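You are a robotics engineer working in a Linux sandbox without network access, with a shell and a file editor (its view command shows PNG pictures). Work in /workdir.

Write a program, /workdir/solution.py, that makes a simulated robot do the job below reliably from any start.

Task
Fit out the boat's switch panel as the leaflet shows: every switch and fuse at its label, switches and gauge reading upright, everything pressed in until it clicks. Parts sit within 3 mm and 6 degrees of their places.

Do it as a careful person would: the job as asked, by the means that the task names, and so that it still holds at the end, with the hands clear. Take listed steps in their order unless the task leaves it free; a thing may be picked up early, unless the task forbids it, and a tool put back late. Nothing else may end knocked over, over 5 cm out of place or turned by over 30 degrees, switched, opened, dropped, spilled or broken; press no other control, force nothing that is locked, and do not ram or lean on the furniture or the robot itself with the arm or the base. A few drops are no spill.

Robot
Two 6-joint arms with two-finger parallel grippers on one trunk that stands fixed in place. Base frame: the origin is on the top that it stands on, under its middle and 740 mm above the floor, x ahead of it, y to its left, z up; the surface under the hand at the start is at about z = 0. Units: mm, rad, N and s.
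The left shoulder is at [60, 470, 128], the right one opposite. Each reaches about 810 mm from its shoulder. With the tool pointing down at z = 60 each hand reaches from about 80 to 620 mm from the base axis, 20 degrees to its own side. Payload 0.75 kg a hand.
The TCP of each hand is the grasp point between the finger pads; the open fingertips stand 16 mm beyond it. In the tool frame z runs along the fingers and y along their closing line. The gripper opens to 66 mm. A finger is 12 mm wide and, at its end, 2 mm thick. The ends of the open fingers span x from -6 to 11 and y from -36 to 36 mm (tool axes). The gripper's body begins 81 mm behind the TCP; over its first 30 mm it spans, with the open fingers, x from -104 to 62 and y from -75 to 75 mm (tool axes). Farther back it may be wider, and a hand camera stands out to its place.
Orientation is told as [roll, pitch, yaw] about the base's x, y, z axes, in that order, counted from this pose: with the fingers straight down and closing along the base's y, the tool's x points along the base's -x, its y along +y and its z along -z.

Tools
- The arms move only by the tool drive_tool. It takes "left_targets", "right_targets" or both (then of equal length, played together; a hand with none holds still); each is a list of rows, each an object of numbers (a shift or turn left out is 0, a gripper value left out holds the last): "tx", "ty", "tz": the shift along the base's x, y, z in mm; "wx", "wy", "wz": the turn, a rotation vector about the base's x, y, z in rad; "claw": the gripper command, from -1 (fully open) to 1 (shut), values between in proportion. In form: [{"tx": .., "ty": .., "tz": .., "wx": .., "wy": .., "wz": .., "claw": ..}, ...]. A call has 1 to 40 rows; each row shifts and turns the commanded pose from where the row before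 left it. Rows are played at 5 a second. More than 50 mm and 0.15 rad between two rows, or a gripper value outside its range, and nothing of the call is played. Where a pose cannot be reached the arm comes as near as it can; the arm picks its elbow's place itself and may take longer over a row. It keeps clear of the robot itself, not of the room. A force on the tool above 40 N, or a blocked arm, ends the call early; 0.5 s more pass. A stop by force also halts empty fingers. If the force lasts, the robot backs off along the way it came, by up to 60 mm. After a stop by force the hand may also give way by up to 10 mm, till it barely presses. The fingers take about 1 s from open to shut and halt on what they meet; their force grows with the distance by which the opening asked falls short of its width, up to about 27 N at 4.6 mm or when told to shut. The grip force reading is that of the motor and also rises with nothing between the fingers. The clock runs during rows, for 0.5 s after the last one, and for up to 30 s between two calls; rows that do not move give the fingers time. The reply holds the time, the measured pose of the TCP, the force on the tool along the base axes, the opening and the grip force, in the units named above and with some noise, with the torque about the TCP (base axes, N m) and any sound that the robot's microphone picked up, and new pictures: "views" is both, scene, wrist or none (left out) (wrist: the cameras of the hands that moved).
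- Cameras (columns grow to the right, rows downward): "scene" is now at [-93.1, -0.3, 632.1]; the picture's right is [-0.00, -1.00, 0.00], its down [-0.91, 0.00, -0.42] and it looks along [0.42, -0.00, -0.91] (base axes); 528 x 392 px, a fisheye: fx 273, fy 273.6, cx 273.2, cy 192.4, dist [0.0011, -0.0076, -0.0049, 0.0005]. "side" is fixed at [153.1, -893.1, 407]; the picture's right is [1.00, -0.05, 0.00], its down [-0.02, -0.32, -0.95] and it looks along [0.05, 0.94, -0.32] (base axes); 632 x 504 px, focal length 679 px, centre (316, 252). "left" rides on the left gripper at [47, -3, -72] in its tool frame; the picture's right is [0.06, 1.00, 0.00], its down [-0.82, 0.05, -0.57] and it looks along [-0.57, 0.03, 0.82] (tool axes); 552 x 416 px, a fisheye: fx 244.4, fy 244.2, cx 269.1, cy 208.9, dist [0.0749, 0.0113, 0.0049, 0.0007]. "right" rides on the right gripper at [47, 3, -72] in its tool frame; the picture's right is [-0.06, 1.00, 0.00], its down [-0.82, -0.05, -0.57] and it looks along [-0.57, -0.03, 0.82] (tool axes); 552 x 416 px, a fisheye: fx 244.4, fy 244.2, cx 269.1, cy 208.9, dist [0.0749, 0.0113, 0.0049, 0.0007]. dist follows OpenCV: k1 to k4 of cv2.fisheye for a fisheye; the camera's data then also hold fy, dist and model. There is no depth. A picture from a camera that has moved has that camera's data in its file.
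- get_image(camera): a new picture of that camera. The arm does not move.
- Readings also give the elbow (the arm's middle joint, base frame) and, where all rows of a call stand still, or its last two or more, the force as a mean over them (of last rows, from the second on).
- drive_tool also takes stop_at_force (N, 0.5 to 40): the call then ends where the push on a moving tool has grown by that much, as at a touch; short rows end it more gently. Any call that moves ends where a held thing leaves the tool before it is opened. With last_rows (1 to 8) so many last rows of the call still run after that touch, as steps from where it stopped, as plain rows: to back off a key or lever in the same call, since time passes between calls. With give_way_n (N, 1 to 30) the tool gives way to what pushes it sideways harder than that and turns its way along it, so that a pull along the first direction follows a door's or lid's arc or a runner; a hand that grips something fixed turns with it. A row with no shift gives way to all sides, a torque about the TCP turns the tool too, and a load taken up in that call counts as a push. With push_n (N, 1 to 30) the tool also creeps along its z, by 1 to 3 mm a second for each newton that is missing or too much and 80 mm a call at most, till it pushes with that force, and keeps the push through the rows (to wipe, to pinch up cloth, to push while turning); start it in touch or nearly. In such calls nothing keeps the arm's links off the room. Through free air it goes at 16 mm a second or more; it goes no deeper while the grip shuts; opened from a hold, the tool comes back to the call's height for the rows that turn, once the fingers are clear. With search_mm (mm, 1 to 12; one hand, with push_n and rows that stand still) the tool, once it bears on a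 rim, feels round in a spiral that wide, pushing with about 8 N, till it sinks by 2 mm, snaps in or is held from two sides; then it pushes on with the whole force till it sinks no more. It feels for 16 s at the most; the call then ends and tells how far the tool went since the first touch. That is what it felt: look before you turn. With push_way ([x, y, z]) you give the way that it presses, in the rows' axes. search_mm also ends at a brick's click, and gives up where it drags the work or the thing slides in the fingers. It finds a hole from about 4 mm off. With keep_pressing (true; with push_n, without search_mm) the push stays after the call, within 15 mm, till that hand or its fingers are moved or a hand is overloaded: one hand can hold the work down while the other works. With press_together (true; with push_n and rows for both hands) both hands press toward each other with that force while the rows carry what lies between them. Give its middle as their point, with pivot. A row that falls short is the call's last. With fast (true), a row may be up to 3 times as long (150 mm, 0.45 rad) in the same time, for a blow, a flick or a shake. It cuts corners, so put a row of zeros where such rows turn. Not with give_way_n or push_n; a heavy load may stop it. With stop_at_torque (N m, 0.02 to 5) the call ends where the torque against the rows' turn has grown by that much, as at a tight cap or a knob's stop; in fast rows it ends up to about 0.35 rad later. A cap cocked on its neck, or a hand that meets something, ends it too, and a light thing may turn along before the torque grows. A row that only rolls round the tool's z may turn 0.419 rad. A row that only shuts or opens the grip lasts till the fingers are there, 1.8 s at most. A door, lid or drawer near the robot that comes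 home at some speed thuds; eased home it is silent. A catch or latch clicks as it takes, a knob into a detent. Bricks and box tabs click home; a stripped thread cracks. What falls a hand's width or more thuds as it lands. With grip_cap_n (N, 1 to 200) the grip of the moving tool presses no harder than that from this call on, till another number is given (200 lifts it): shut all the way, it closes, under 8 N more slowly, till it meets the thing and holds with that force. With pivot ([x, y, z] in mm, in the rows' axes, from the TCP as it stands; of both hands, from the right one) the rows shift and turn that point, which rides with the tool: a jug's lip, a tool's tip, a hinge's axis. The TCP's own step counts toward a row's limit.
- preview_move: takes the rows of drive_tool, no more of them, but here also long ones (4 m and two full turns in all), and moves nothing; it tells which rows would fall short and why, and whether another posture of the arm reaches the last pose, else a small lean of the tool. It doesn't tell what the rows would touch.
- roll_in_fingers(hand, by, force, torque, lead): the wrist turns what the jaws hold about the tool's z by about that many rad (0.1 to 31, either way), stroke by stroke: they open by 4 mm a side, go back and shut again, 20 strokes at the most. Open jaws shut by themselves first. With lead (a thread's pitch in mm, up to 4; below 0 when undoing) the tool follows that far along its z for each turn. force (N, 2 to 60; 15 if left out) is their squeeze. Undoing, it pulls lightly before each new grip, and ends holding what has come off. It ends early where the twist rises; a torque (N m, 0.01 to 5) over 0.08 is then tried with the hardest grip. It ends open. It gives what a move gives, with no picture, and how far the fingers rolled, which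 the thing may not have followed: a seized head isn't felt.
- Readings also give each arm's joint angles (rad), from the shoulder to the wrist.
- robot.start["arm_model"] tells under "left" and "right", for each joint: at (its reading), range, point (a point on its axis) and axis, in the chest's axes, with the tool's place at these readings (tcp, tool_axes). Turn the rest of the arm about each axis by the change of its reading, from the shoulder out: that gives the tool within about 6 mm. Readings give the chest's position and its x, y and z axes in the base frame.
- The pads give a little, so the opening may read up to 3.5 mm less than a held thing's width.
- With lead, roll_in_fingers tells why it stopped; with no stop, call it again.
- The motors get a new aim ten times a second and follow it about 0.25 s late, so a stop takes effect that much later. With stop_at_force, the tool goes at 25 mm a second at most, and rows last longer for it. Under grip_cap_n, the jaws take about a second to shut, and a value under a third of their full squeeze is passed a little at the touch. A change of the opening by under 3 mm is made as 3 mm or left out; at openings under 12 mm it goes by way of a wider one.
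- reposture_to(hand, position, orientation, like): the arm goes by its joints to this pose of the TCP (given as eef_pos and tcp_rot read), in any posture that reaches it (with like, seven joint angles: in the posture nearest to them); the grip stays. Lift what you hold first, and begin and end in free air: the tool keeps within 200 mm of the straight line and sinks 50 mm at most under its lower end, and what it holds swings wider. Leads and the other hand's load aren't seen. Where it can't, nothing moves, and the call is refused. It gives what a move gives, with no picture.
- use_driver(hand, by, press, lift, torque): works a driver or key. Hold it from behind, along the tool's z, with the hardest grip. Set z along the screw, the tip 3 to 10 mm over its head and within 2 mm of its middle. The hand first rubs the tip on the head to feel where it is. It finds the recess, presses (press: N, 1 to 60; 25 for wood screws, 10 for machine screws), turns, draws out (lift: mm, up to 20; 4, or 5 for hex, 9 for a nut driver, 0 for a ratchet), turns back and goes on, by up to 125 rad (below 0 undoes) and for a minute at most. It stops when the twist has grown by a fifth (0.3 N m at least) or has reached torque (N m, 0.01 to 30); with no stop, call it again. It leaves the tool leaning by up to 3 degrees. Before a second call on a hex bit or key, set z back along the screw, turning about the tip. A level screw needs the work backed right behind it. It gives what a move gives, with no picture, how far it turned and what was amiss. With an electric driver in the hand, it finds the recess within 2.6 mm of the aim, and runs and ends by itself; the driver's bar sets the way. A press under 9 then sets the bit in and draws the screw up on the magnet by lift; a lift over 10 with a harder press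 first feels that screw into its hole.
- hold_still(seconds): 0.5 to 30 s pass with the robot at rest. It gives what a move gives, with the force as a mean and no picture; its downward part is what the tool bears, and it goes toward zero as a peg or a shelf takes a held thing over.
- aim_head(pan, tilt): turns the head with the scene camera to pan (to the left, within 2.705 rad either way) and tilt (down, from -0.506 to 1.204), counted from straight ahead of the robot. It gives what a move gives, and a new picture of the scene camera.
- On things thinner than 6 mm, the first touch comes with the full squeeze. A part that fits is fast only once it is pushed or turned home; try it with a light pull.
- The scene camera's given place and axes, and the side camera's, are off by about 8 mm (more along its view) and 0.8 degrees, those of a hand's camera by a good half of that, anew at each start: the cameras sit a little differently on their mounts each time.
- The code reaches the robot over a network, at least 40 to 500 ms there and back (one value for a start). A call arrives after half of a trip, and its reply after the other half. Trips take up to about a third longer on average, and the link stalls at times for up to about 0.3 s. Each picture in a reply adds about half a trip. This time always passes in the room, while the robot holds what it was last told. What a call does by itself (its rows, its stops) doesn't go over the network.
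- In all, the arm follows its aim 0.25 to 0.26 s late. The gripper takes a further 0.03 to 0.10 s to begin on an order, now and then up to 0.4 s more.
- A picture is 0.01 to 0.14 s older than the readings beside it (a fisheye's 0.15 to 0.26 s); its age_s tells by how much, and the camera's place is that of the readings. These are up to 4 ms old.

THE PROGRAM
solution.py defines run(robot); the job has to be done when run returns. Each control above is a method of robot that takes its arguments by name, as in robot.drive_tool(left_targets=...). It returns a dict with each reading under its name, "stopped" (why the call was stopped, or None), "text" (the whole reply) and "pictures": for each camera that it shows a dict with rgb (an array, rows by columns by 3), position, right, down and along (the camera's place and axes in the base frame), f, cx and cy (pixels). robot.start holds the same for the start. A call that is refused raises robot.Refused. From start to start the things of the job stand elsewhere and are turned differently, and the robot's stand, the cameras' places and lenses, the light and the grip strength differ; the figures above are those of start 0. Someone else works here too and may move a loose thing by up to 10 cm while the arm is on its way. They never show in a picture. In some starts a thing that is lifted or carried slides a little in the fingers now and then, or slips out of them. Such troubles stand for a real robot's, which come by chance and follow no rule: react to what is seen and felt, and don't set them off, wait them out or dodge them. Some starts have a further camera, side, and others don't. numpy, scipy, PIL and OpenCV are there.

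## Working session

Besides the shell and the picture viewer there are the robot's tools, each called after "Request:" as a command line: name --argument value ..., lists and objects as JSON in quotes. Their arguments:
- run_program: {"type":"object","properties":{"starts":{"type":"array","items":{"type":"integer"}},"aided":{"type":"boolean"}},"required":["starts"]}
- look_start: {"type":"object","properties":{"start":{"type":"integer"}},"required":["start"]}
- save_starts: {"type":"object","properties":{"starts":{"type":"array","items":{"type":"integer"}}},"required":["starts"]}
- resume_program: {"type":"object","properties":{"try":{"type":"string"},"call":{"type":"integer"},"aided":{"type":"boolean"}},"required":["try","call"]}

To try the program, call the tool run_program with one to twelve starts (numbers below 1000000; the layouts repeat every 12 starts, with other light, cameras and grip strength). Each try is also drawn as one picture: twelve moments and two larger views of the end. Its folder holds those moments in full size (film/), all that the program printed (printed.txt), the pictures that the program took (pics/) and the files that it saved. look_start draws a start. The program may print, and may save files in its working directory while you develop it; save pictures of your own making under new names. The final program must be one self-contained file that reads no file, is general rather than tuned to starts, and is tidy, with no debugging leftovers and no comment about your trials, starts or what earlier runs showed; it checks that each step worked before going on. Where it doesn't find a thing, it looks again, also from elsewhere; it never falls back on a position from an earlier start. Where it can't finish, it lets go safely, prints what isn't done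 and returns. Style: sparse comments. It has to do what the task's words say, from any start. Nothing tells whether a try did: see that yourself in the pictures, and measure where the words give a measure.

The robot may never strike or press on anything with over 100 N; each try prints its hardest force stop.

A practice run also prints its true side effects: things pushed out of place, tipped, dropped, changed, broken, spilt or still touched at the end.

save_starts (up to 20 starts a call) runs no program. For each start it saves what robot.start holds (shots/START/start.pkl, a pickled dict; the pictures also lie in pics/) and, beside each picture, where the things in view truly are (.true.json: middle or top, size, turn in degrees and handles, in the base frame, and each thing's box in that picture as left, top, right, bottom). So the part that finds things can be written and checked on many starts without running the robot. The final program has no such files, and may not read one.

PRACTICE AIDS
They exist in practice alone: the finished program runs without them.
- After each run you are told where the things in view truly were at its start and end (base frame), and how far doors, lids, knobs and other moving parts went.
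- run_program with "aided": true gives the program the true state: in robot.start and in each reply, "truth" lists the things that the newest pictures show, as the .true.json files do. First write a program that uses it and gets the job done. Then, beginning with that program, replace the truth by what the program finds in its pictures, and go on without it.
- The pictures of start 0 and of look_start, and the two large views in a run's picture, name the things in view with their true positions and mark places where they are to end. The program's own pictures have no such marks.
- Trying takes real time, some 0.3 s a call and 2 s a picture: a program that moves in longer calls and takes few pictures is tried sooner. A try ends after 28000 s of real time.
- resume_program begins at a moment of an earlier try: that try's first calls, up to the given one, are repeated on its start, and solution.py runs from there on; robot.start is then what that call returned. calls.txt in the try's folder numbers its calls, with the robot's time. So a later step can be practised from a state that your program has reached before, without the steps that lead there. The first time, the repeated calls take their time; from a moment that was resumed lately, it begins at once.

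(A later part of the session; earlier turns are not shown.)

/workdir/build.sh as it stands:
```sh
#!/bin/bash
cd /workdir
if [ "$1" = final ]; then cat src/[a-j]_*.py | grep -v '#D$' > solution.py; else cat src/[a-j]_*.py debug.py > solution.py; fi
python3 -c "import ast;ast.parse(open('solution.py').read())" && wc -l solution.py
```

```bash
cd /workdir && cat src/e_arm.py src/f_parts.py; cat runs/048_start513/printed.txt; cat debug.py; cat resume_tail.py
```

```text
# ---------------------------------------------------------------- moving an arm

MOUNTS = {"left": pose_of([48.5, -3.4, -71.5, -0.4885, -0.4617, 1.4589]),
          "right": pose_of([48.7, 3.0, -72.3, -0.4666, -0.4979, 1.5727])}
ROW = ("tx", "ty", "tz", "wx", "wy", "wz")
STIFFNESS = np.array([43, 260, 250, 10, 37, 10]) * 1e3  # N mm per rad
RUN_UP = np.array([5, 6, 6, 9, 9, 9]) * 1e-3  # rad
JOINTS = np.arange(6)


class Arm:
    """Poses are where the tool truly is: the joints' readings plus their calibrated offsets."""

    def __init__(self, robot, hand):
        self.robot, self.hand = robot, hand
        self.links = Links(robot.start, hand)
        self.offsets, self.mount, self.other, self.clicked = np.zeros(6), MOUNTS[hand], None, False
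        self.lags = np.array([[-0.5, -26, -17, 0, 0, -0.5], [0.5, -2, -5, 0, 3.5, 0.5]]) * 1e-3  # turning back, forth
        self.vague, self.reach = np.ones((2, 6)), 390.0
        self.part = self.width = None  # what it holds, and the fingers' gap on it
        self.hold = self.settled = None  # that part's pose in the tool's frame: now, and as it came to rest there
        self.side = np.sign(self.links.shoulder[1])
        self.home = flat(250, 430 * self.side, -0.3 * self.side, 200) @ DOWN
        self.note(robot.start)
        self.aim, self.astray = self.reading, True
        self.sync()

    def repose(self, aim):
        """Goes to a pose by the joints, with the elbow up. The commanded pose is a known one afterwards."""
        like = np.insert(self.links.joints(aim) * self.links.signs, 2, 0)
        orientation = Rotation.from_matrix((aim @ inverse(DOWN))[:3, :3]).as_euler("xyz")
        with contextlib.suppress(self.robot.Refused):
            self.note(self.robot.reposture_to(hand=self.hand, position=aim[:3, 3].tolist(),
                                              orientation=orientation.tolist(), like=like.tolist()))
            self.aim, self.astray = aim, False

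    def sync(self):
        """In free air, takes up a known command. A stretched arm draws in, lest its elbow fold the wrong way."""
        if self.astray:
            aim = self.reading
            while self.links.joints(aim)[2] - self.links.crank < 0.6:
                aim = shift(*3 * unit((self.links.shoulder - aim[:3, 3])[:2])) @ aim
            self.repose(aim)

    def note(self, reply):
        rot = Rotation.from_euler("xyz", reply[self.hand + "_tcp_rot"]).as_matrix()
        self.reading = frame(rot, reply[self.hand + "_eef_pos"]) @ DOWN
        at, q = self.reading[:3, 3], self.links.joints(self.reading)
        q += np.clip(np.delete(reply[self.hand + "_joint angles"], 2) * self.links.signs - q, -0.004, 0.004) / 2
        self.angles = q + np.linalg.pinv(self.links.jacobian(q, at)[:3]) @ (at - self.links.tool(q)[:3, 3])
        self.opening = reply[self.hand + "_grip_width"]
        self.force = np.array(reply.get(self.hand + "_mean force", reply[self.hand + "_ft_force"]))  #D
        for sound in re.findall("snap|pop", str(reply.get("heard"))):
            self.clicked = sound == "snap"
        self.reply = reply

    @property
    def pose(self):
        return self.links.tool(self.angles + self.offsets)

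    @property
    def camera(self):
        return self.pose @ self.mount

    def parked(self):
        return np.linalg.norm(self.pose[:3, 3] - self.home[:3, 3]) < 45

    def fingers(self):
        return finger_model(self.opening), inverse(self.mount)

    def drive(self, aims=(), opening=None, rest=1, look=False, **options):
        """Plays commanded joint angles as rows. Returns the picture if one is asked for."""
        rows = []
        for aim in map(self.links.tool, aims):
            move = between(self.aim, aim)
            n = 1 + int(max(np.linalg.norm(move[:3]) / 48, np.linalg.norm(move[3:]) / 0.145))
            rows += [dict(zip(ROW, (move / n).tolist()))] * n
            self.aim = aim
        rows += [{}] * rest
        if opening is not None:
            rows = [dict(row, claw=float(np.clip(1 - opening / 33, -1, 1))) for row in rows]
        while rows:
            part, rows = rows[:40], rows[40:]
            self.note(self.robot.drive_tool(**{self.hand + "_targets": part}, **options,
                                            views="wrist" if look and not rows else "none"))
            if self.reply["stopped"]:
                self.aim, self.astray = self.links.tool(self.angles + self.lags.mean(0)), True
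                break
        if look:
            return Picture(self.reply["pictures"][self.hand]) if self.hand in self.reply["pictures"] else self.look()

    def look(self):
        return self.drive(look=True)

    def learn(self, moved):
        """Takes in how far the joints that have just turned freely came to rest from their commands."""
        side, sure = (moved > 0).astype(int), np.abs(moved) > 0.003
        gain = sure * self.vague[side, JOINTS] / (1 + self.vague[side, JOINTS])
        news = gain * np.clip(self.links.joints(self.aim) - self.angles - self.lags[side, JOINTS], -0.01, 0.01)
        alike = np.array([1, 0, 0.2, 1, 1, 1])
        self.lags[side, JOINTS] += news
        self.lags[1 - side, JOINTS] += alike * news
        band, scale = self.lags[1] - self.lags[0], self.reach / 390
        plausible = np.clip(band, (0, 0.016 * scale, 0.008, 0, 0, 0), (1, 0.04 * scale, 0.026, 1, 1, 1))
        self.lags[1 - side, JOINTS] += sure * (2 * side - 1) * (band - plausible)
        self.vague[side, JOINTS] *= 1 - gain
        self.vague[1 - side, JOINTS] *= 1 - alike * gain
        self.vague += 0.01

    def follow(self, poses, free=True, **options):
        """Moves through true poses, each joint led by the lag that friction gives it."""
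        first = last = self.angles
        lag, aims, way = self.links.joints(self.aim) - first, [], np.zeros(6)
        for pose in poses:
            q = self.links.joints(pose) - self.offsets
            share = np.clip(np.abs(q - last) / 0.002, 0, 1)
            reach = np.linalg.norm((pose[:3, 3] - self.links.shoulder)[:2])
            self.lags[0, 1] -= 7e-5 * (reach - self.reach)  # the farther out, the harder the shoulder lifts
            self.reach = reach
            lag = lag + share * (np.where(q > last, self.lags[1], self.lags[0]) - lag)
            way = (q - last) + way * (way * (q - last) > 0)
            aims.append(q + lag)
            last = q
        picture = self.drive(aims, **options)
        self.vague = np.minimum(self.vague + 3 * np.abs(last - first).max(), 1.5)
        if free and not self.reply["stopped"]:
            self.learn(way * (np.abs(way) > 0.012))
        return picture

    def go(self, goal, step=25.0, **options):
        return self.follow(line(self.pose, goal, step), **options)

    def allows(self, poses):
        """Asks the robot whether it can follow these poses."""
        last, rows = self.aim, []
        for pose in poses[::-(1 + len(poses) // 40)][::-1]:
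            aim = self.links.tool(self.links.joints(pose) - self.offsets)
            rows.append(dict(zip(ROW, between(last, aim).tolist())))
            last = aim
        try:
            return "every row is in reach" in self.robot.preview_move(**{self.hand + "_targets": rows})["text"]
        except self.robot.Refused:
            return False

    def reaches(self, pose, above=65):
        """Whether it can come down on a pose. While the other arm is in the way, the robot cannot tell."""
        way = sweep(self, raised(self.pose, 120), shift(z=above) @ pose) + [shift(z=z) @ pose for z in (above / 2, -8)]
        return not self.other.parked() or self.allows(way)

    def relax(self, **options):
        """Takes the strain out of the joints, so that they do not creep."""
        return self.drive([self.angles + self.lags.mean(0)], **options)

    def step(self, change, **options):
        """Turns joints by small angles. As they stick, the light ones take a run-up and the shoulder lifts first."""
        before, rest, wanted = self.angles, self.lags.mean(0), self.angles + change
        short = (change != 0) & (np.abs(change) < 0.008)
        way = np.where(short & np.isin(JOINTS, (1, 2)), 1, np.sign(change))
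        run_up = short * (way * RUN_UP - (way != np.sign(change)) * change)
        lag = np.where(way == 0, rest, self.lags[(way > 0).astype(int), JOINTS])
        back = before - run_up + np.where(short, self.lags[(way < 0).astype(int), JOINTS], rest)
        self.drive([back, back] * int(short.any()) + [wanted + lag], **options)
        if not self.reply["stopped"]:
            self.learn(np.where(short, way, change))

    def settle(self, goal, within=1.0, tries=6):
        """Closes in on a nearby pose, to within so many mm at the fingertips."""
        wanted = self.links.joints(goal) - self.offsets
        for attempt in range(tries + 1):
            error = wanted - self.angles
            slopes = self.links.jacobian(self.angles, apply(self.pose, (0, 0, 25))) * np.repeat([1, 60], 3)[:, None]
            miss, shares = np.linalg.norm(slopes @ error), np.abs(error) * np.linalg.norm(slopes, axis=0)
            if miss < within or attempt == tries or self.reply["stopped"]:
                return miss
            self.step(error * (shares > min(0.6 * within, 0.7 * shares.max())))

    def trim(self, point, target, within=0.25, tries=12):
        """Aims the wrist so that lowering the shoulder alone brings a point of the tool onto a target."""
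        for attempt in range(tries + 1):
            at = apply(self.pose, point)
            slopes = self.links.jacobian(self.angles + self.offsets, at)[:3]
            change = np.zeros(6)
            change[[1, 3, 4]] = np.linalg.solve(slopes[:, [1, 3, 4]], target - at)
            change[1] = 0
            off = np.abs(change) * np.linalg.norm(slopes[:2], axis=0)
            wrong = off > within * (1 + attempt / tries)
            if not wrong.any() or attempt == tries or self.reply["stopped"]:
                return np.linalg.norm(off)
            self.step(change * wrong)

    def dip(self, depth, beyond=0.0):
        """Lowers the hand by the shoulder alone, by so many mm and an angle beyond."""
        lever = -self.links.jacobian(self.angles, self.pose[:3, 3])[2, 1]
        q, change = self.angles + self.lags.mean(0), depth / lever + beyond
        q[1] = self.angles[1] + self.lags[1, 1]
        self.drive([q + (JOINTS == 1) * change * share for share in (0.6, 0.85, 1)])

    def bear(self, pose, point, forces, **options):
        """Holds a pose while a point of the tool exerts one force after the other."""
        q = self.links.joints(pose) - self.offsets
        strains = np.asarray(forces) @ self.links.jacobian(q, apply(self.links.tool(q), point))[:3] / STIFFNESS
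        lags = self.lags.mean(0) + np.clip(strains / 0.004, -1, 1) * (self.lags[1] - self.lags[0]) / 2
        self.drive(q + lags + strains, **options)


class Calibration:
    """The panel's place, the joints' offsets and the cameras' mounts that best explain the views of the panel."""

    def __init__(self, arms, panel):
        self.arms, self.guess, self.panel, self.views = arms, panel, panel, []
        self.mounts = [arm.mount for arm in arms]
        each = [0.025, 0.008, 0.008, 0.05, 0.04, 0.05, 0.3, 0.2, 0.4, 0.002, 0.0025, 0.001]
        self.prior = np.linalg.inv(spread(12, 12, 0.15, 0.0005, 0.0005, 0.025, *each * len(arms)))
        self.state, self.covariance = np.zeros(len(self.prior)), np.linalg.inv(self.prior)

    def slopes(self, arm, angles):
        """The camera's pose, and how each unknown moves it against the panel."""
        k, into = 6 + 12 * self.arms.index(arm), adjoint(inverse(self.panel))
        tool = arm.links.tool(angles + arm.offsets)
        slopes = np.zeros((6, len(self.state)))
        slopes[:, :6] = -np.eye(6)
        slopes[:, k:k + 6] = into @ arm.links.jacobian(angles + arm.offsets, np.zeros(3))
        slopes[:, k + 6:k + 12] = into @ adjoint(tool)
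        return tool @ arm.mount, slopes

    def doubt(self, arm):
        slopes = self.slopes(arm, arm.angles)[1]
        return slopes @ self.covariance @ slopes.T

    def add(self, arm, fit):
        to_tool = adjoint(inverse(fit.pose) @ inverse(arm.mount))
        noise = 3 * np.linalg.inv(fit.information + 1e-6 * np.eye(6))
        noise += to_tool @ spread(0.2, 0.2, 0.2, 0.001, 0.001, 0.001) @ to_tool.T
        self.views.append((arm, arm.angles, fit.pose, np.linalg.inv(noise)))
        for step in range(3):
            normal, pull = self.prior.copy(), -self.prior @ self.state
            for viewer, angles, seen, weight in self.views:
                camera, slopes = self.slopes(viewer, angles)
                error = vector_of(inverse(self.panel) @ camera @ seen)
                if step:
                    weight = weight / (1 + error @ weight @ error / 25)
                normal += slopes.T @ weight @ slopes
                pull -= slopes.T @ weight @ error
            self.covariance = np.linalg.inv(normal)
            self.state += self.covariance @ pull
            self.panel = self.guess @ pose_of(self.state[:6])
            for each, mount, own in zip(self.arms, self.mounts, self.state[6:].reshape(-1, 12)):
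                each.offsets, each.mount = own[:6].copy(), pose_of(own[6:]) @ mount


# ---------------------------------------------------------------- the parts and the room around them

PAD = np.array([3.5, 0, 13])  # where the fingers grip, in the tool's frame
Grip = namedtuple("Grip", "pose width angle slant by_head by_corner", defaults=[False])


class Thing:
    """Something loose. Its frame lies under its middle, z up and y toward the top of its writing."""

    round = marked = dark_body = seated = False
    tilts = (turn(),)  # in which it can rest

    def __init__(self, name, colour, solids):
        self.name, self.colour, self.solids, self.pose = name, colour, solids, None
        self.corners = np.vstack([solid.corners for solid in solids])
        self.size = np.ptp(self.corners, axis=0)
        self.centre = np.array([0, 0, self.size[2] / 2])
        self.radius = np.linalg.norm(self.corners - self.centre, axis=1).max()
        self.refuted = []  # places where a close look did not find it
        self.rests = [shift(*-apply(tilt, self.centre)[:2], -apply(tilt, self.corners)[:, 2].min()) @ tilt
                      for tilt in self.tilts]

    @property
    def upright(self):
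        return self.pose[2, 2] > 0.9

    def seats(self):
        """The poses on the panel that count as its place."""
        return []

    def block(self):
        return self.pose @ shift(*self.centre), self.size / 2, self.size[0] / 2 * self.round


class Part(Thing):
    head = body = ()  # widths across y and x, and the height that the fingertips go to
    depth = 0.0  # above its seat where it starts to enter
    lean = 0.0  # on entering
    span = 0.0  # between the fingertips that press on its top

    def __init__(self, name, colour, solids, seat):
        super().__init__(name, colour, solids)
        self.seat, self.grips, self.looks = shift(*seat), [], None
        self.plan, self.failures = None, []  # the last plan for it, and those that went wrong
        for (*widths, tip), way, most in ((self.head, 1, 12), (self.body, -1, 18)):
            for k, slant in itertools.product(range(0, 24, 1 if self.round else 6), np.arange(-most, most + 1) / 10):
                height = tip + way * (5.3 * abs(np.sin(slant)) + 3 * np.cos(slant))
                pad = turn(z=k * PI / 12) @ shift(z=height) @ turn(y=PI * (way < 0) - slant)
                self.grips.append(Grip(pad @ DOWN @ shift(*-PAD), widths[k % 12 > 0], k * PI / 12, slant, way > 0))

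    def seats(self):
        return [self.seat @ turn(z=k * PI / 12) for k in range(24 if self.round and not self.marked else 1)]


class Switch(Part):
    head, body = (39, 22.2, 26.5), (35.6, 20, 14)
    depth, span, marked, dark_body = 21.5, 13, True, True
    tilts = turn(), turn(y=1.48), turn(x=1.38), turn(y=PI)


class Fuse(Part):
    head, body, depth = (5.2, 19.2, 12), (5.2, 19.2, 15), 7.0
    tilts = turn(), turn(x=PI / 2), turn(y=PI / 2), turn(y=PI)

    def __init__(self, *args):
        super().__init__(*args)
        # One that lies flat is taken by its ends, with the corners of the fingertips.
        for angle, side, slant in itertools.product((PI / 2, -PI / 2), (1, -1), (0.6, 0.7, 0.8, 0.9, 1.2, 1.5)):
            pad = shift(0.6 * side, 0, 15.5) @ turn(y=-side * slant) @ shift(-5.4 * side, 0, 3)
            self.grips.append(Grip(turn(z=angle) @ pad @ DOWN @ shift(*-PAD), 19.2, angle, side * slant, True, True))

    def seats(self):
        return [self.seat, self.seat @ turn(z=PI)]


class Gauge(Part):
    head, body = (35.5, 35.5, 27), (28.1, 28.1, 15)
    depth, lean, span, round, marked, dark_body = 24.0, 0.1, 26, True, True, True
    tilts = turn(), turn(y=1.41), turn(y=PI)


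class Outlet(Part):
    head, body = (35.9, 35.9, 32), (28.3, 28.3, 15)
    depth, lean, span, round = 30.0, 0.1, 26, True
    tilts = turn(), turn(y=1.445), turn(y=PI)


class Cap(Part):
    head, body = (13.3, 13.3, 13), (19.3, 19.3, 6)
    depth, lean, round = 7.8, 0.1, True
    tilts = turn(), turn(y=0.97), turn(y=2.17), turn(y=PI)


def leaflet_steps():
    """The parts with their seats on the panel, step by step."""
    return [[Switch(f"{name} switch", rgb, switch_model(rgb), (x, 10, -20))
             for (name, rgb), x in zip(SWITCHES.items(), COLUMNS)],
            [Fuse(f"{name} fuse", rgb, fuse_model(rgb), (x, -32, 1)) for (name, rgb), x in zip(FUSES.items(), COLUMNS)],
            [Gauge("gauge", DIAL, gauge_model(), (107, 29, -24))],
            [Outlet("outlet", SOCKET, outlet_model(), (107, -29, -30))],
            [Cap("dust cap", RUBBER, cap_model(RUBBER), (107, -29, 0.8))]]


def hand_points(opening):
    """Points on the gripper's skin, in the tool's frame."""
    points = []
    for t, side in itertools.product((0, 0.05, 0.1, 0.16, 0.23, 0.3, 0.4, 0.5, 0.65, 0.8, 1), (1, -1)):
        xs, z = np.linspace(-1.6 - 27 * t, 9.1 + 16 * t, 5), 16 - 72 * t
        points += [(x, side * (opening / 2 + 1.5 + 35 * t), z) for x in xs]
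        points += [(x, side * (opening / 2 + 7 * t), z) for x in xs[::4]]
    for xs, ys, zs in (((-36, 36, 4), (-79, 79, 9), (-78, -112)), ((40, 66, 2), (-16, 16, 3), (-66, -95)),
                       ((-108, -50, 4), (-30, 30, 3), (-81, -160)), ((-35, 35, 2), (-35, 35, 2), (-160, -230))):
        points += itertools.product(np.linspace(*xs), np.linspace(*ys), zs)
    return np.array(points)


def corner_distance(a, b):
    return np.hypot(np.maximum(a, 0), np.maximum(b, 0)) + np.minimum(np.maximum(a, b), 0)


class Room:
    """Where everything is, as far as it has been seen."""

    def __init__(self, shoulders):
        self.steps, self.shoulders = leaflet_steps(), np.array(shoulders)
        self.parts = [part for step in self.steps for part in step]
        self.stand = Thing("fuse stand", WOOD, [box(180, 50, 0, 14, WOOD)])
        self.panel = self.leaflet = None

    def loose(self, without=None):
        return [thing for thing in (self.stand, *self.parts) if thing.pose is not None and thing is not without]

    def floor(self, point, without=None, margin=0):
        """The height of what a thing would lie on there; infinite where the robot stands."""
        if np.hypot(*point[:2]) < 50 or np.linalg.norm(self.shoulders[:, :2] - point[:2], axis=1).min() < 115:
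            return np.inf
        stand = self.stand.pose if self.stand is not without else None
        for pose, half, z in ((self.panel, (146, 60), PLATE_Z), (stand, (90, 25), 14)):
            if pose is not None and np.all(np.abs(apply(inverse(pose), point)[:2]) - half < margin):
                return z
        return 0

    def slotted(self, pose):
        """Whether a fuse in this pose stands in the stand."""
        return pose[2, 2] > 0.9 and abs(pose[2, 3] - 7) < 4

    def in_seat(self, part, pose):
        """Whether a part in this pose stands in its seat, if not yet all the way down."""
        limits = 2, 2, 7, 0.15, 0.15, 0.15 if part.round and not part.marked else 0.08
        return any(np.all(np.abs(vector_of(inverse(self.panel @ seat) @ pose)) < limits) for seat in part.seats())

    def blocks(self, without=None):
        """Obstacles as pose, half size and corner radius."""
        blocks = [(shift(z=-51), (2000, 2000, 50), 0),
                  (np.eye(4), (52, 52, 100), 52), (turn(y=-0.26), (40, 40, 700), 40),
                  (self.panel @ shift(z=-24), (148.5, 60, 24), 0), (self.panel @ shift(z=-45), (160, 64, 3), 0),
                  (self.panel @ shift(-29, -32, 5), (98, 6.6, 5), 0)]
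        blocks += [(shift(x, y), (r, r, z), r) for x, y, _ in self.shoulders for r, z in ((86, 210), (110, 22))]
        if self.leaflet is not None:
            blocks.append((self.leaflet @ LEANING @ shift(0, 148, -60), (220, 160, 70), 0))
        return blocks + [thing.block() for thing in self.loose(without)]

    def gaps(self, poses, points, without=None, limit=16):
        """For each pose and obstacle, how near the points come to it."""
        poses, blocks = np.asarray(poses), self.blocks(without)
        cloud = points @ poses[:, :3, :3].transpose(0, 2, 1) + poses[:, None, :3, 3]
        low, high, gaps = cloud.min(0), cloud.max(0), np.full((len(poses), len(blocks)), float(limit))
        for k, (pose, half, corner) in enumerate(blocks):
            extent = np.abs(pose[:3, :3]) @ half + limit
            near = np.all((low < pose[:3, 3] + extent) & (high > pose[:3, 3] - extent), 1)
            if near.any():
                out = np.abs((cloud[:, near] - pose[:3, 3]) @ pose[:3, :3]) - half + (corner, corner, 0)
                side = corner_distance(out[..., 0], out[..., 1]) - corner
                gaps[:, k] = np.minimum(corner_distance(side, out[..., 2]).min(1), limit)
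        return gaps

    def scene(self, camera, without=None):
        """What a camera should see, the panel first."""
        known = [(PANEL, self.panel), (LEAFLET, self.leaflet), (POLE, turn())]
        known += [(ARM_FOOT, shift(x, y)) for x, y, _ in self.shoulders]
        known += [(thing.solids, thing.pose) for thing in self.loose(without)]
        return [(solids, inverse(camera) @ pose) for solids, pose in known if pose is not None]
Trying again: the gauge sits askew in the fingers.
Trying again: there is no room to set the gauge down.
Trying again: there is no room to set the gauge down.
Trying again: there is no room to set the gauge down.
Trying again: there is no room to set the gauge down.
Trying again: there is no room to set the gauge down.
Trying again: there is no room to set the gauge down.
Trying again: there is no room to set the gauge down.
Trying again: there is no room to set the gauge down.
Trying again: there is no room to set the gauge down.
Trying again: there is no room to set the gauge down.
Trying again: there is no room to set the gauge down.
Stopped: there is no room to set the gauge down.
While withdrawing: there is no room to set the gauge down.
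While withdrawing: there is no room to set the gauge down.
While withdrawing: there is no room to set the gauge down.
Not fitted: gauge, outlet, dust cap.
import pickle,sys,time,traceback
np.set_printoptions(precision=1,suppress=True,linewidth=200)
DEG=np.array([1,1,1,57.3,57.3,57.3]); KEPT=[]; TRACE=[]; import re,collections; ODD=collections.defaultdict(list)
def log(*a): print(*[('%.2f'%x if isinstance(x,float) else ' '.join(str(x).split())) for x in a],flush=True)
def keep(tag,a,part,reply,cam,room):
    if tag in('held','pre','sits') and reply.get('truth'):
        X=a.pose@a.hold if tag=='held' else part.pose
        for t in reply['truth']:
            if X is not None and t['name'].replace('rocker ','').endswith(part.name): log('   TRUE',tag,(t['centre']-apply(X,part.centre))@(a.pose[:3,:3] if tag=='held' else np.eye(3)),'tilt',t['tilt'],round(np.degrees(tilt_of(X))),'yaw',round(wrap(t['yaw']-np.degrees(yaw_of(X)),180)))
    if cam in reply['pictures']: KEPT.append(dict(tag=tag,cam=cam,time=reply['time'],pic=reply['pictures'][cam],truth=reply.get('truth'),part=part and part.name,tool=a and a.pose,mount=a and a.mount,opening=a and a.opening,hold=a.hold if a and a.part else None,panel=room.panel,stand=room.stand.pose,leaflet=room.leaflet,poses={p.name:p.pose for p in room.parts}))
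_note=Arm.note
def note(self,reply):
    _note(self,reply)
    st=[f.name for f in traceback.extract_stack(limit=7)[:-2]]
    TRACE.append(dict(time=reply['time'],hand=self.hand,by=st,aim=self.links.joints(self.aim) if hasattr(self,'aim') else None,q=self.angles,lags=self.lags.copy(),force=self.force,opening=self.opening,pose=self.pose,stopped=reply.get('stopped')))
    if reply.get('heard'): log('   ***',reply['heard'],reply['time'])
    for l in reply.get('text','').split('\n'):
        if len(TRACE)>4 and not reply.get('truth'): ODD[re.sub('[-0-9.]+','#',l)[:300]].append(round(reply['time']))
    if reply.get('stopped'): log('   STOP',reply['stopped'],reply['time'])
Arm.note=note
_run=run
def run(robot):
    t0=time.process_time()
    with open('out.txt','w') as sys.stdout:
        try: _run(robot)
        except Exception: traceback.print_exc(file=sys.stdout); sys.__stdout__.write('CRASH\n')
        finally: pickle.dump(KEPT,open('log.pkl','wb')); pickle.dump(TRACE,open('trace.pkl','wb')); [print('ODD',len(v),v[:8],k) for k,v in ODD.items() if len(v)<50]; print('cpu',round(time.process_time()-t0))
    sys.stdout=sys.__stdout__
# practice only: the first parts are in already
_find_panel=Eyes.find_panel
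def _fp(self):
    _find_panel(self)
    for part in self.room.parts[:__N__]: part.seated=True; part.pose=self.room.panel@part.seat
Eyes.find_panel=_fp
_fpanel=find_panel
def find_panel(p):
    s,pose=_fpanel(p); return s+0.2,pose
```

```bash
cd /workdir && ./build.sh && cat sec.sh && cat g12.py | head -40
```

```text
1988 solution.py
#!/bin/bash
# sec.sh run part [filter]
awk -v p="== $2" '$0==p{f=1;next} /^== /{f=0} f' /workdir/runs/$1/out.txt | grep -v "${3:-^search$}" | cut -c1-170
from dev import *
# g12.py run:part:tag:idx  close crops, plain and with the believed corners
out=[]
for a in sys.argv[1:]:
    run,name,tag,idx=a.split(':'); K=[k for k in load(run) if k['tag']==tag and (k['part'] or '').startswith(name)]
    for i in map(int,idx.split(',')):
        k=K[i]; v,parts=review(k); p=parts[k['part']]; pic=v.picture
        X=k['tool']@k['hold'] if tag=='held' else p.pose
        c=v.pixel(apply(X,p.centre))
        for pts in (None,v.pixel(apply(X,p.corners))):
            im=draw(pic,None,4,(*c,38),0.8,pts); cv2.putText(im,'%s %s %d'%(name,tag,i),(3,14),0,0.5,(0,255,255),1); out.append(im)
mont(out,'v/a.png',4)
```

Request:
run_program --starts '[513]' --aided true

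```text
start 513: the program ran to its end; ended at 574 s after 301 calls; force stops 0; side effects: none; picture: runs/049_start513/film.png
truly, at the start (base frame, mm): red rocker switch middle [190.0, -283.0, 18.0], turned 91.0 degrees; white rocker switch middle [305.0, -112.0, 18.0], turned 109.0 degrees; blue rocker switch middle [180.0, -233.0, 18.0], turned 122.0 degrees; green rocker switch middle [229.0, -107.0, 18.0], turned 103.0 degrees; yellow rocker switch middle [87.0, -226.0, 18.0], turned 63.0 degrees; orange fuse middle [174.0, 188.0, 17.0], turned 96.0 degrees; purple fuse middle [106.0, 181.0, 17.0], turned 96.0 degrees; red fuse middle [241.0, 195.0, 17.0], turned 96.0 degrees; yellow fuse middle [140.0, 185.0, 17.0], turned 96.0 degrees; blue fuse middle [208.0, 192.0, 17.0], turned 96.0 degrees; volt gauge middle [200.0, 267.0, 17.0], turned 64.0 degrees; power outlet middle [-5.0, 226.0, 20.0], turned 124.0 degrees; rubber dust cap middle [85.0, 267.0, 12.0], turned 70.0 degrees; fuse stand middle [174.0, 188.0, 7.0], turned -174.0 degrees
truly, at the end (base frame, mm): red rocker switch middle [125.0, -122.0, 46.0], turned 90.0 degrees; white rocker switch middle [125.0, -80.0, 46.0], turned 90.0 degrees; blue rocker switch middle [125.0, -38.0, 46.0], turned 90.0 degrees; green rocker switch middle [125.0, 4.0, 46.0], turned 90.0 degrees; yellow rocker switch middle [7.0, -232.0, 12.0], turned 130.0 degrees; orange fuse middle [174.0, 188.0, 17.0], turned 96.0 degrees; purple fuse middle [106.0, 181.0, 17.0], turned 96.0 degrees; red fuse middle [241.0, 195.0, 17.0], turned 96.0 degrees; yellow fuse middle [140.0, 185.0, 17.0], turned 96.0 degrees; blue fuse middle [208.0, 192.0, 17.0], turned 96.0 degrees; volt gauge middle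 [200.0, 267.0, 17.0], turned 64.0 degrees; power outlet middle [-5.0, 226.0, 20.0], turned 124.0 degrees; rubber dust cap middle [85.0, 267.0, 12.0], turned 70.0 degrees; fuse stand middle [174.0, 188.0, 7.0], turned -174.0 degrees; motor rotor middle [115.0, 790.0, 50.0], turned 100.0 degrees
```

```bash
cd /workdir && ./sec.sh 049_start513 "yellow switch" | head -150; tail -8 runs/049_start513/out.txt
```

```text
plan right 0 0.10 53 True True [123.1 45.3 28. ] 0
pre 0.89 [ 0. 0.5 0.6 0. 0.1 -4.1]
marks 0.82321244 0.00
TRUE pre [ 4.7 0.2 -0.3] tilt 0 0 yaw 1
plan right 0 0.10 53 True True [123.1 45.3 28. ] 0
pre 0.85 [-0.5 0.1 0.3 -0. -0. 0.2]
marks 0.7631446 0.00
TRUE pre [ 5.1 0.6 -0.6] tilt 0 0 yaw 1
grip 38.00 [-0.6 -0.9 -0.1 0.2 0. -0.3]
hold firm q 0.69 like 0.91 merit 6.72 [-0.6 0.1 0.4 -0.1 0.3 0.1]
TRUE held [-1.8 -4.7 0.5] tilt 0 0 yaw 1
STOP stopped in row 11 (right hand): the held thing left the tool; the commanded pose is now the measured one 397.40
Trying again: the yellow switch has slipped out.
overview 0.72
stand 0.58
search yellow switch 0.67
plan right 0 -0.90 49.60 False False [351. 164.8 10. ] 85
pre 0.95 [-0.1 -0.8 0.7 -0.3 -0.6 -0.6]
TRUE pre [ 5.5 -1. 0.1] tilt 85 84 yaw 2
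plan right 180 -1.00 53 False True [300.2 97.6 10. ] 85
pre 0.80 [-0.2 -0.4 0.7 0.2 1.2 1.1]
marks 0.7498098 180.00
TRUE pre [ 5.3 -0.2 0.2] tilt 85 86 yaw 1
pre 0.89 [ 0.5 -0.6 -0.8 0.4 -0.9 -0.3]
TRUE pre [ 5.3 -1.3 0.1] tilt 85 87 yaw 1
Trying again: there is no grip for the yellow switch.
overview 0.72
stand 0.57
pre 0.89 [ 0.3 -0.2 -0. 0.7 -0.9 -0.3]
TRUE pre [ 5. -1.6 0.1] tilt 85 87 yaw 0
Trying again: there is no grip for the yellow switch.
overview 0.72
stand 0.58
pre 0.88 [ 0. 0.2 -0.2 -0. 0.2 -0.2]
TRUE pre [ 5.2 -1.6 0. ] tilt 85 87 yaw 1
Trying again: there is no grip for the yellow switch.
overview 0.71
stand 0.58
pre 0.89 [-0. -0. 0.3 -0.1 0.1 0.2]
TRUE pre [ 5.1 -1.4 -0. ] tilt 85 87 yaw 1
Trying again: there is no grip for the yellow switch.
pre 0.89 [ 0.1 -0. -0.1 -0.2 -0.3 0.4]
TRUE pre [ 5.2 -1.4 -0. ] tilt 85 87 yaw 0
Trying again: there is no grip for the yellow switch.
overview 0.72
stand 0.58
pre 0.88 [-0. 0. 0. 0.3 0.3 -0.3]
TRUE pre [ 5.1 -1.5 -0.1] tilt 85 87 yaw 0
Trying again: there is no grip for the yellow switch.
overview 0.71
stand 0.56
pre 0.89 [ 0.1 0.1 -0. 0. -0.1 -0. ]
TRUE pre [ 5.2 -1.5 -0.2] tilt 85 87 yaw 0
Trying again: there is no grip for the yellow switch.
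overview 0.71
stand 0.57
pre 0.89 [ 0. 0.1 -0.1 0.2 -0.1 -0.1]
TRUE pre [ 5.3 -1.5 -0.1] tilt 85 87 yaw 0
Trying again: there is no grip for the yellow switch.
Stopped: the next step has to wait for this one.
Not fitted: yellow switch, orange fuse, purple fuse, red fuse, yellow fuse, blue fuse, gauge, outlet, dust cap.
cpu 42
overview 0.71
stand 0.57
pre 0.89 [ 0. 0.1 -0.1 0.2 -0.1 -0.1]
TRUE pre [ 5.3 -1.5 -0.1] tilt 85 87 yaw 0
Trying again: there is no grip for the yellow switch.
Stopped: the next step has to wait for this one.
Not fitted: yellow switch, orange fuse, purple fuse, red fuse, yellow fuse, blue fuse, gauge, outlet, dust cap.
cpu 42
```

View /workdir/runs/049_start513/film.png

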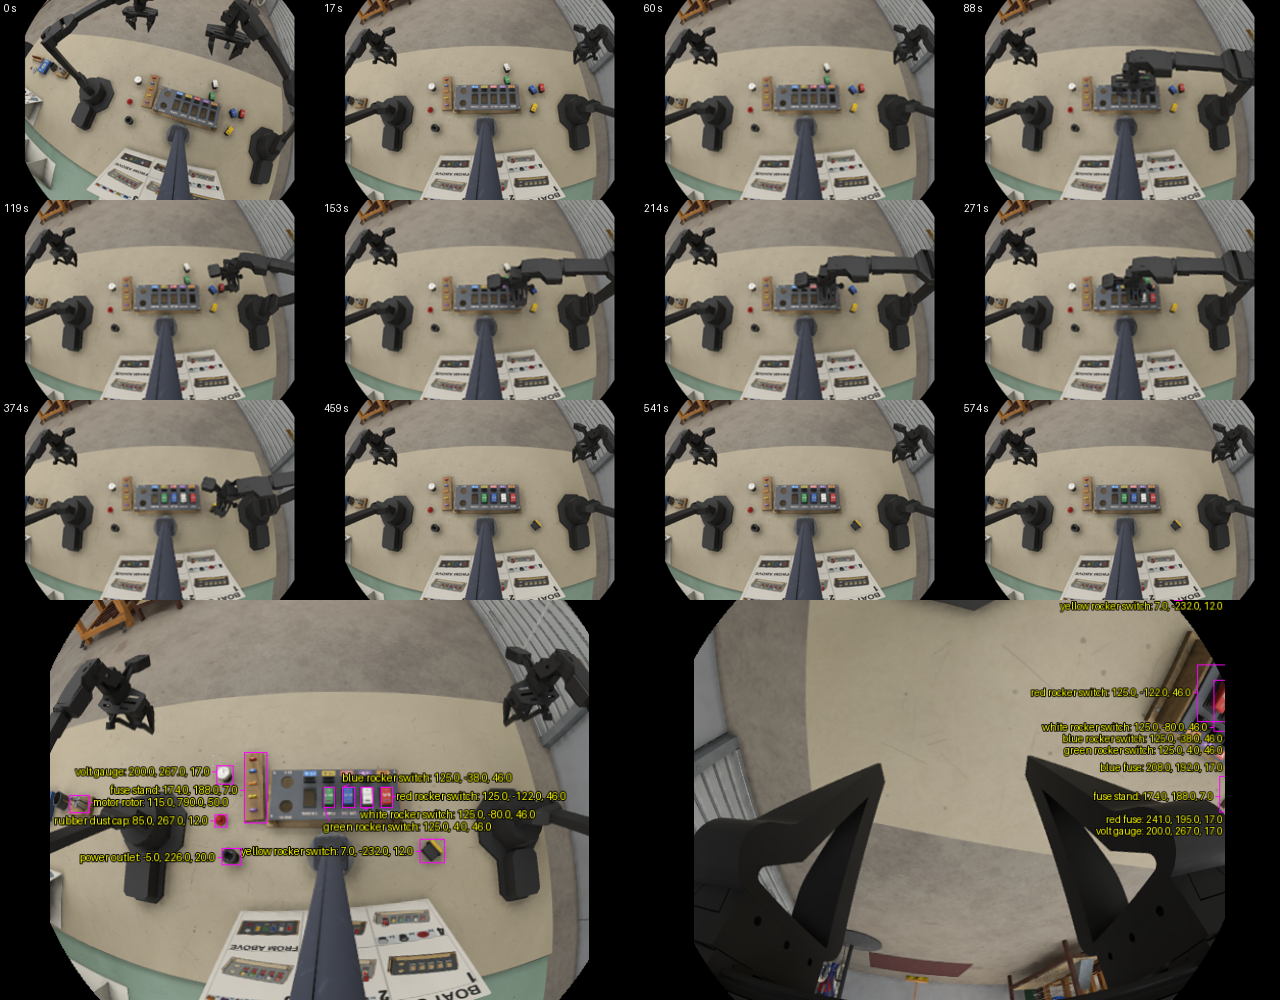

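```bash
cd /workdir && cat off.py; cat dev.py; cat src/d_kin.py; cat src/a_geom.py
```

```text
import glob,pickle,sys,time
import numpy as np
np.set_printoptions(precision=2,suppress=True,linewidth=200)
def log(*a): pass
def keep(*a): pass
for f in sorted(glob.glob('/workdir/src/[a-j]_*.py')): exec(compile(open(f).read(),f,'exec'))
class Fake:
    class Refused(Exception): pass
    def __init__(s,n=0): s.start=pickle.load(open(f'/workdir/shots/{n}/start.pkl','rb'))
    def reposture_to(s,**k): raise s.Refused
    def preview_move(s,**k): return {'text':'every row is in reach'}
def world(entry,n=0):
    job=Job(Fake(n)); room=job.room
    for a in job.arms: a.angles=a.links.joints(a.home); a.aim=a.home
    room.panel,room.leaflet,room.stand.pose=entry['panel'],entry['leaflet'],entry['stand']
    for p in room.parts: p.pose=entry['poses'][p.name]
    return job
import glob,pickle,sys,json
import numpy as np
np.set_printoptions(precision=2,suppress=True,linewidth=200)
for f in sorted(glob.glob('/workdir/src/[a-i]_*.py')): exec(compile(open(f).read(),f,'exec'))
from mont import mont
from ld import pics
def draw(pic,fit=None,k=2,crop=None,g=0.7,pts=None):
    im=(255*(pic.rgb[...,::-1]/255.)**g).astype(np.uint8); im=cv2.resize(im,None,fx=k,fy=k,interpolation=cv2.INTER_CUBIC)
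    for f in (fit if isinstance(fit,list) else [fit]):
        if f is None or not hasattr(f,'edges'): continue
        px=pic.project(apply(f.pose,f.edges.points))
        for p,w,w0 in zip(px,f.weight,f.edges.weight):
            cv2.circle(im,tuple(np.round(((p+.5)*k-.5)*16).astype(int)),20,(0,255,0) if w>0.3*w0 else (0,0,255),-1,cv2.LINE_AA,4)
    if pts is not None:
        for p in pts: cv2.circle(im,tuple(np.round(((p+.5)*k-.5)*16).astype(int)),20,(255,255,0),-1,cv2.LINE_AA,4)
    if crop is not None:
        (x,y),w=np.round(np.array(crop[:2])*k).astype(int),int(crop[2]*k)
        x=np.clip(x,0,im.shape[1]); y=np.clip(y,0,im.shape[0])
        im=cv2.copyMakeBorder(im,w,w,w,w,0)[y:y+2*w,x:x+2*w]
    return im[::-1,::-1].copy()
def synth(pic,scene,up,ground=(165,160,140)):
    px=np.stack(np.meshgrid(np.arange(pic.size[0]),np.arange(pic.size[1])),-1)
    return np.clip(render(scene,pic.rays(px).reshape(-1,3),up,ground)[1],0,255).reshape(*px.shape[:2],3).astype(np.uint8)
def sample_ids(build,D,fit):
    """how each edge point moves with the dimensions: returns dict name -> (n,3) derivative"""
    def bodies(S): return [b for s in S for b in (s,*s.holes)]
    B=bodies(build(D)); P=fit.edges.points
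    A=np.vstack([b.corners[b.edges[:,0]] for b in B]); Bb=np.vstack([b.corners[b.edges[:,1]] for b in B])
    ok=np.concatenate([np.full(len(b.edges),b.weight>0) for b in B])
    d=Bb-A; t=np.clip(np.einsum('nec,ec->ne',P[:,None]-A,d)/(np.sum(d*d,1)+1e-12),0,1)
    dist=np.linalg.norm(P[:,None]-A-t[...,None]*d,axis=2)+(~ok)*9; e=dist.argmin(1); t=t[np.arange(len(P)),e]
    return e,t
def edge_table(S):
    B=[b for s in S for b in (s,*s.holes)]
    return np.vstack([b.corners[b.edges[:,0]] for b in B]),np.vstack([b.corners[b.edges[:,1]] for b in B])
def bundle(build,D,free,views,iters=4,sig=3.0,verbose=True,reaches=(4,3)):
    """views: list of dict(pic,pose,cov,guess,others,up); updates D and poses"""
    for it in range(iters):
        S=build(D); A0,B0=edge_table(S); dT={}
        for n in free:
            A1,B1=edge_table(build({**D,n:D[n]+0.02})); dT[n]=((A1-A0)/0.02,(B1-B0)/0.02)
        H=np.eye(len(free))/sig**2; g=np.zeros(len(free)); Q=[]; R=[]
        for v in views:
            f=Fit(v['pic'],S,v.get('guess',v['pose']),v['cov'],v.get('others',()),v.get('up'),reaches=reaches,start=v['pose'],**({'ground':v['ground']} if 'ground' in v else {})); v['pose']=f.pose; v['fit']=f; Q.append(f.quality)
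            if not hasattr(f,'edges'): continue
            E=f.edges; e,t=sample_ids(build,D,f); base=E.offsets(f.pose)
            Jp=np.array([(E.offsets(f.pose@pose_of(d))-base)/d.sum() for d in np.diag([0.05]*3+[0.001]*3)]).T
            Jd=[]
            for n in free:
                dp=dT[n][0][e]*(1-t[:,None])+dT[n][1][e]*t[:,None]
                Jd.append((np.sum((E.picture.project(apply(f.pose,E.points+0.02*dp))-E.pixels)*E.across,1)-base)/0.02)
            Jd=np.array(Jd).T; err,good=E.match(f.pose,1.0); w=E.weight*good/(1+(err/1.2)**2)**2/0.64
            pr=np.linalg.inv(v['cov']); Hpp=(Jp.T*w)@Jp+pr; Hpd=(Jp.T*w)@Jd; gp=(Jp.T*w)@err+pr@vector_of(inverse(f.pose)@v.get('guess',v['pose']))
            H+=(Jd.T*w)@Jd-Hpd.T@np.linalg.solve(Hpp,Hpd); g+=(Jd.T*w)@err-Hpd.T@np.linalg.solve(Hpp,gp)
            R.append(np.sqrt(np.sum(w*err**2)/(w.sum()+1e-9)))
        dx=np.linalg.solve(H,g)
        for n,x in zip(free,dx): D[n]+=x
        if verbose: print(it,'q',np.round(np.mean(Q),3),'rms',np.round(np.mean(R),3),'step',np.abs(dx).max().round(2))
    sd=np.sqrt(np.diag(np.linalg.inv(H)))
    if verbose: print(' '.join(f'{n}={D[n]:.2f}({s:.2f})' for n,s in zip(free,sd)))
    return D
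def colours(views,S):
    """median real colour for each rendered colour"""
    from collections import defaultdict
    A=defaultdict(list)
    for v in views:
        pic=v['pic']; px=np.stack(np.meshgrid(np.arange(pic.size[0]),np.arange(pic.size[1])),-1)
        d,c,o=render([(S,v['pose']),*v.get('others',())],pic.rays(px).reshape(-1,3),v['pose'][:3,2] if v.get('up') is None else v['up'],(0,0,0))
        key=(np.round(c/3).astype(int)@[1,256,65536]*(o==0)).reshape(px.shape[:2]).astype(np.float32)
        ok=(cv2.erode(key,np.ones((3,3)))==cv2.dilate(key,np.ones((3,3))))&(key>0)&pic.shows(px,10)
        for k in np.unique(key[ok]): A[int(k)].append(pic.rgb[ok&(key==k)])
    for k,x in sorted(A.items(),key=lambda a:-sum(map(len,a[1])))[:24]:
        x=np.vstack(x); print([k%256*3,k//256%256*3,k//65536*3],len(x),np.median(x,0),end=' | ')
    print()
def read(r,h): return frame(Rotation.from_euler('xyz',r[h+'_tcp_rot']).as_matrix(),r[h+'_eef_pos'])@DOWN
NOM=MOUNTS
def fitmount(pic,h,w):
    g=inverse(NOM[h]); A=adjoint(NOM[h]); cov=A@spread(3.5,3.5,6,.006,.006,.006)@A.T
    return max((Fit(pic,finger_model(w),g,cov,up=-g[:3,2],reaches=(20,10,5,3),start=shift(*d)@g) for d in [(0,0,0),(6,0,0),(-6,0,0),(0,6,0),(0,-6,0)]),key=lambda f:f.support)
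DEG=np.array([1,1,1,57.3,57.3,57.3])
def load(run): return pickle.load(open(glob.glob(f'/workdir/runs/{run}*')[0]+'/log.pkl','rb'))
def reroom(k):
    room=Room([(60,470,128.),(60,-470,128.)]); room.panel,room.leaflet,room.stand.pose=k['panel'],k['leaflet'],k['stand']
    for p in room.parts: p.pose=k['poses'][p.name]
    return room,{p.name:p for p in room.parts}
def review(k,load=False):
    room,parts=reroom(k); riders=[(finger_model(k['opening']),inverse(k['mount']))]
    return View(room,Picture(k['pic']),k['tool']@k['mount'],riders),parts
def patchim(view,thing,pose,n=330):
    P=Patch(view,thing,apply(pose,thing.centre)); kinds,depth=P.masks(pose)
    px=view.picture.project(P.rays); real=view.picture.sample(px).clip(0,255)
    ims=[255*(real[...,::-1]/255)**0.7]+[np.dstack([s*0,np.maximum(s,0)*255,np.maximum(-s,0)*255]) for s in P.signs]
    out=[]
    for j,im in enumerate(ims):
        im=cv2.resize(im.astype(np.uint8),(n,n),interpolation=cv2.INTER_NEAREST); K=cv2.resize(kinds.astype(np.uint8),(n,n),interpolation=cv2.INTER_NEAREST)
        im[cv2.dilate(K,np.ones((2,2)))!=K]=(255,255,255); out.append(im[::-1,::-1].copy())
    cv2.putText(out[0],'%s %.2f'%(thing.name,P.rate(pose)),(3,14),0,0.5,(0,255,255),1)
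    return out

# ---------------------------------------------------------------- an arm's geometry

DOWN = turn(y=PI)


class Links:
    """Joints: waist, shoulder, elbow, forearm roll, wrist pitch, wrist roll; all turn right-handed."""

    def __init__(self, start, hand):
        model = start["arm_model"][hand]
        points = np.array(model["point"]) + start["chest position"]
        self.shoulder = points[1]
        upper = points[3] - points[1]
        self.upper, self.fore = np.linalg.norm(upper), np.linalg.norm(points[5] - points[3])
        self.hand = np.linalg.norm(np.add(model["tcp"], start["chest position"]) - points[5])
        out = np.cross(model["axis"][1], (0, 0, 1))
        self.crank = np.arctan2(upper @ out, upper[2]) - model["at"][1]
        self.limits = np.delete(np.array(model["range"]), 2, 0)
        mirror = np.sign(model["axis"][0][2])
        self.signs = np.array([mirror, 1, 1, mirror, 1, mirror])  # of the robot's own readings

    def frames(self, q):
        waist = frame(None, self.shoulder) @ turn(z=q[0])
        shoulder = waist @ turn(y=q[1])
        elbow = shoulder @ shift(self.upper * np.sin(self.crank), 0, self.upper * np.cos(self.crank)) @ turn(y=q[2])
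        forearm = elbow @ shift(z=self.fore) @ turn(z=q[3])
        wrist = forearm @ turn(y=q[4])
        return waist, shoulder, elbow, forearm, wrist, wrist @ turn(z=q[5]) @ shift(z=self.hand)

    def tool(self, q):
        return self.frames(q)[-1]

    def jacobian(self, q, at):
        """Per joint, the motion in base axes of a point that rides with the tool."""
        frames = self.frames(q)
        axes = np.array([f[:3, k] for f, k in zip(frames, (2, 1, 1, 2, 1, 2))])
        return np.vstack([np.cross(axes, [at - f[:3, 3] for f in frames]).T, axes.T])

    def joints(self, tool):
        """The posture for a tool pose; where that is too far off, the arm stretched toward it."""
        x, y, z = tool[:3, 3] - self.hand * tool[:3, 2] - self.shoulder
        span = np.sqrt(x * x + y * y + z * z)
        bend = np.arccos(np.clip((span ** 2 - self.upper ** 2 - self.fore ** 2) / (2 * self.upper * self.fore), -1, 1))
        inner = np.arctan2(self.fore * np.sin(bend), self.upper + self.fore * np.cos(bend))
        lean = np.arctan2(np.hypot(x, y), z) - inner
        waist = np.arctan2(y, x)
        rest = (turn(z=waist) @ turn(y=lean + bend))[:3, :3].T @ tool[:3, :3]
        return np.array([waist, lean - self.crank, bend + self.crank, np.arctan2(rest[1, 2], rest[0, 2]),
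                         np.arccos(np.clip(rest[2, 2], -1, 1)), np.arctan2(rest[2, 1], -rest[2, 0])])

    def slack(self, tool):
        """How far, in rad, a pose lies from the joints' ends and from the stretched arm or wrist."""
        q = self.joints(tool)
        return min((q - self.limits[:, 0]).min(), (self.limits[:, 1] - q).min(), q[2] - self.crank - 0.3, q[4] - 0.15)

"""Fits out the boat's switch panel: switches, then fuses, then gauge, outlet and dust cap."""
import contextlib
import itertools
import re
from collections import namedtuple

import cv2
import numpy as np
from scipy.ndimage import convolve1d, gaussian_filter1d
from scipy.spatial.transform import Rotation

PI = np.pi
HANDS = ("left", "right")


class Trouble(Exception):
    """A step has not worked out."""


class Impasse(Trouble):
    """A trouble that another try will seldom mend."""


# ---------------------------------------------------------------- poses (4 x 4, mm and rad)

def frame(rot=None, pos=(0, 0, 0)):
    m = np.eye(4)
    if rot is not None:
        m[:3, :3] = rot
    m[:3, 3] = pos
    return m


def shift(x=0.0, y=0.0, z=0.0):
    return frame(None, (x, y, z))


def turn(x=0.0, y=0.0, z=0.0):
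    return frame(cv2.Rodrigues(np.array([x, y, z], float))[0])


def flat(x, y, yaw, z=0.0):
    return shift(x, y, z) @ turn(z=yaw)


def pose_of(v):
    return shift(*v[:3]) @ turn(*v[3:])


def vector_of(m):
    return np.r_[m[:3, 3], Rotation.from_matrix(m[:3, :3]).as_rotvec()]


def inverse(m):
    return frame(m[:3, :3].T, -m[:3, :3].T @ m[:3, 3])


def between(start, goal):
    """The shift and the turn, both in base axes, from one pose to another."""
    return np.r_[goal[:3, 3] - start[:3, 3], vector_of(goal @ inverse(start))[3:]]


def line(start, goal, step=25.0, angle=0.1):
    move = between(start, goal)
    n = 1 + int(max(np.linalg.norm(move[:3]) / step, np.linalg.norm(move[3:]) / angle))
    return [frame((turn(*move[3:] * s) @ start)[:3, :3], start[:3, 3] + move[:3] * s) for s in np.arange(1, n + 1) / n]


def apply(m, points):
    return np.asarray(points, float) @ m[:3, :3].T + m[:3, 3]


def yaw_of(m):
    return np.arctan2(m[1, 0] - m[0, 1], m[0, 0] + m[1, 1])


def tilt_of(m):  #D
    return np.arccos(np.clip(m[2, 2], -1, 1))  #D
#D
#D
def wrap(angle, period=2 * PI):
    return (angle + period / 2) % period - period / 2


def unit(v):
    return v / (np.linalg.norm(v, axis=-1, keepdims=True) + 1e-12)


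def adjoint(m):
    """Takes a small motion given in the frame m to the frame that m is given in."""
    rot, (x, y, z) = m[:3, :3], m[:3, 3]
    return np.block([[rot, np.array([[0, -z, y], [z, 0, -x], [-y, x, 0]]) @ rot], [np.zeros((3, 3)), rot]])


def spread(*sigmas):
    return np.diag(np.square(sigmas))
```

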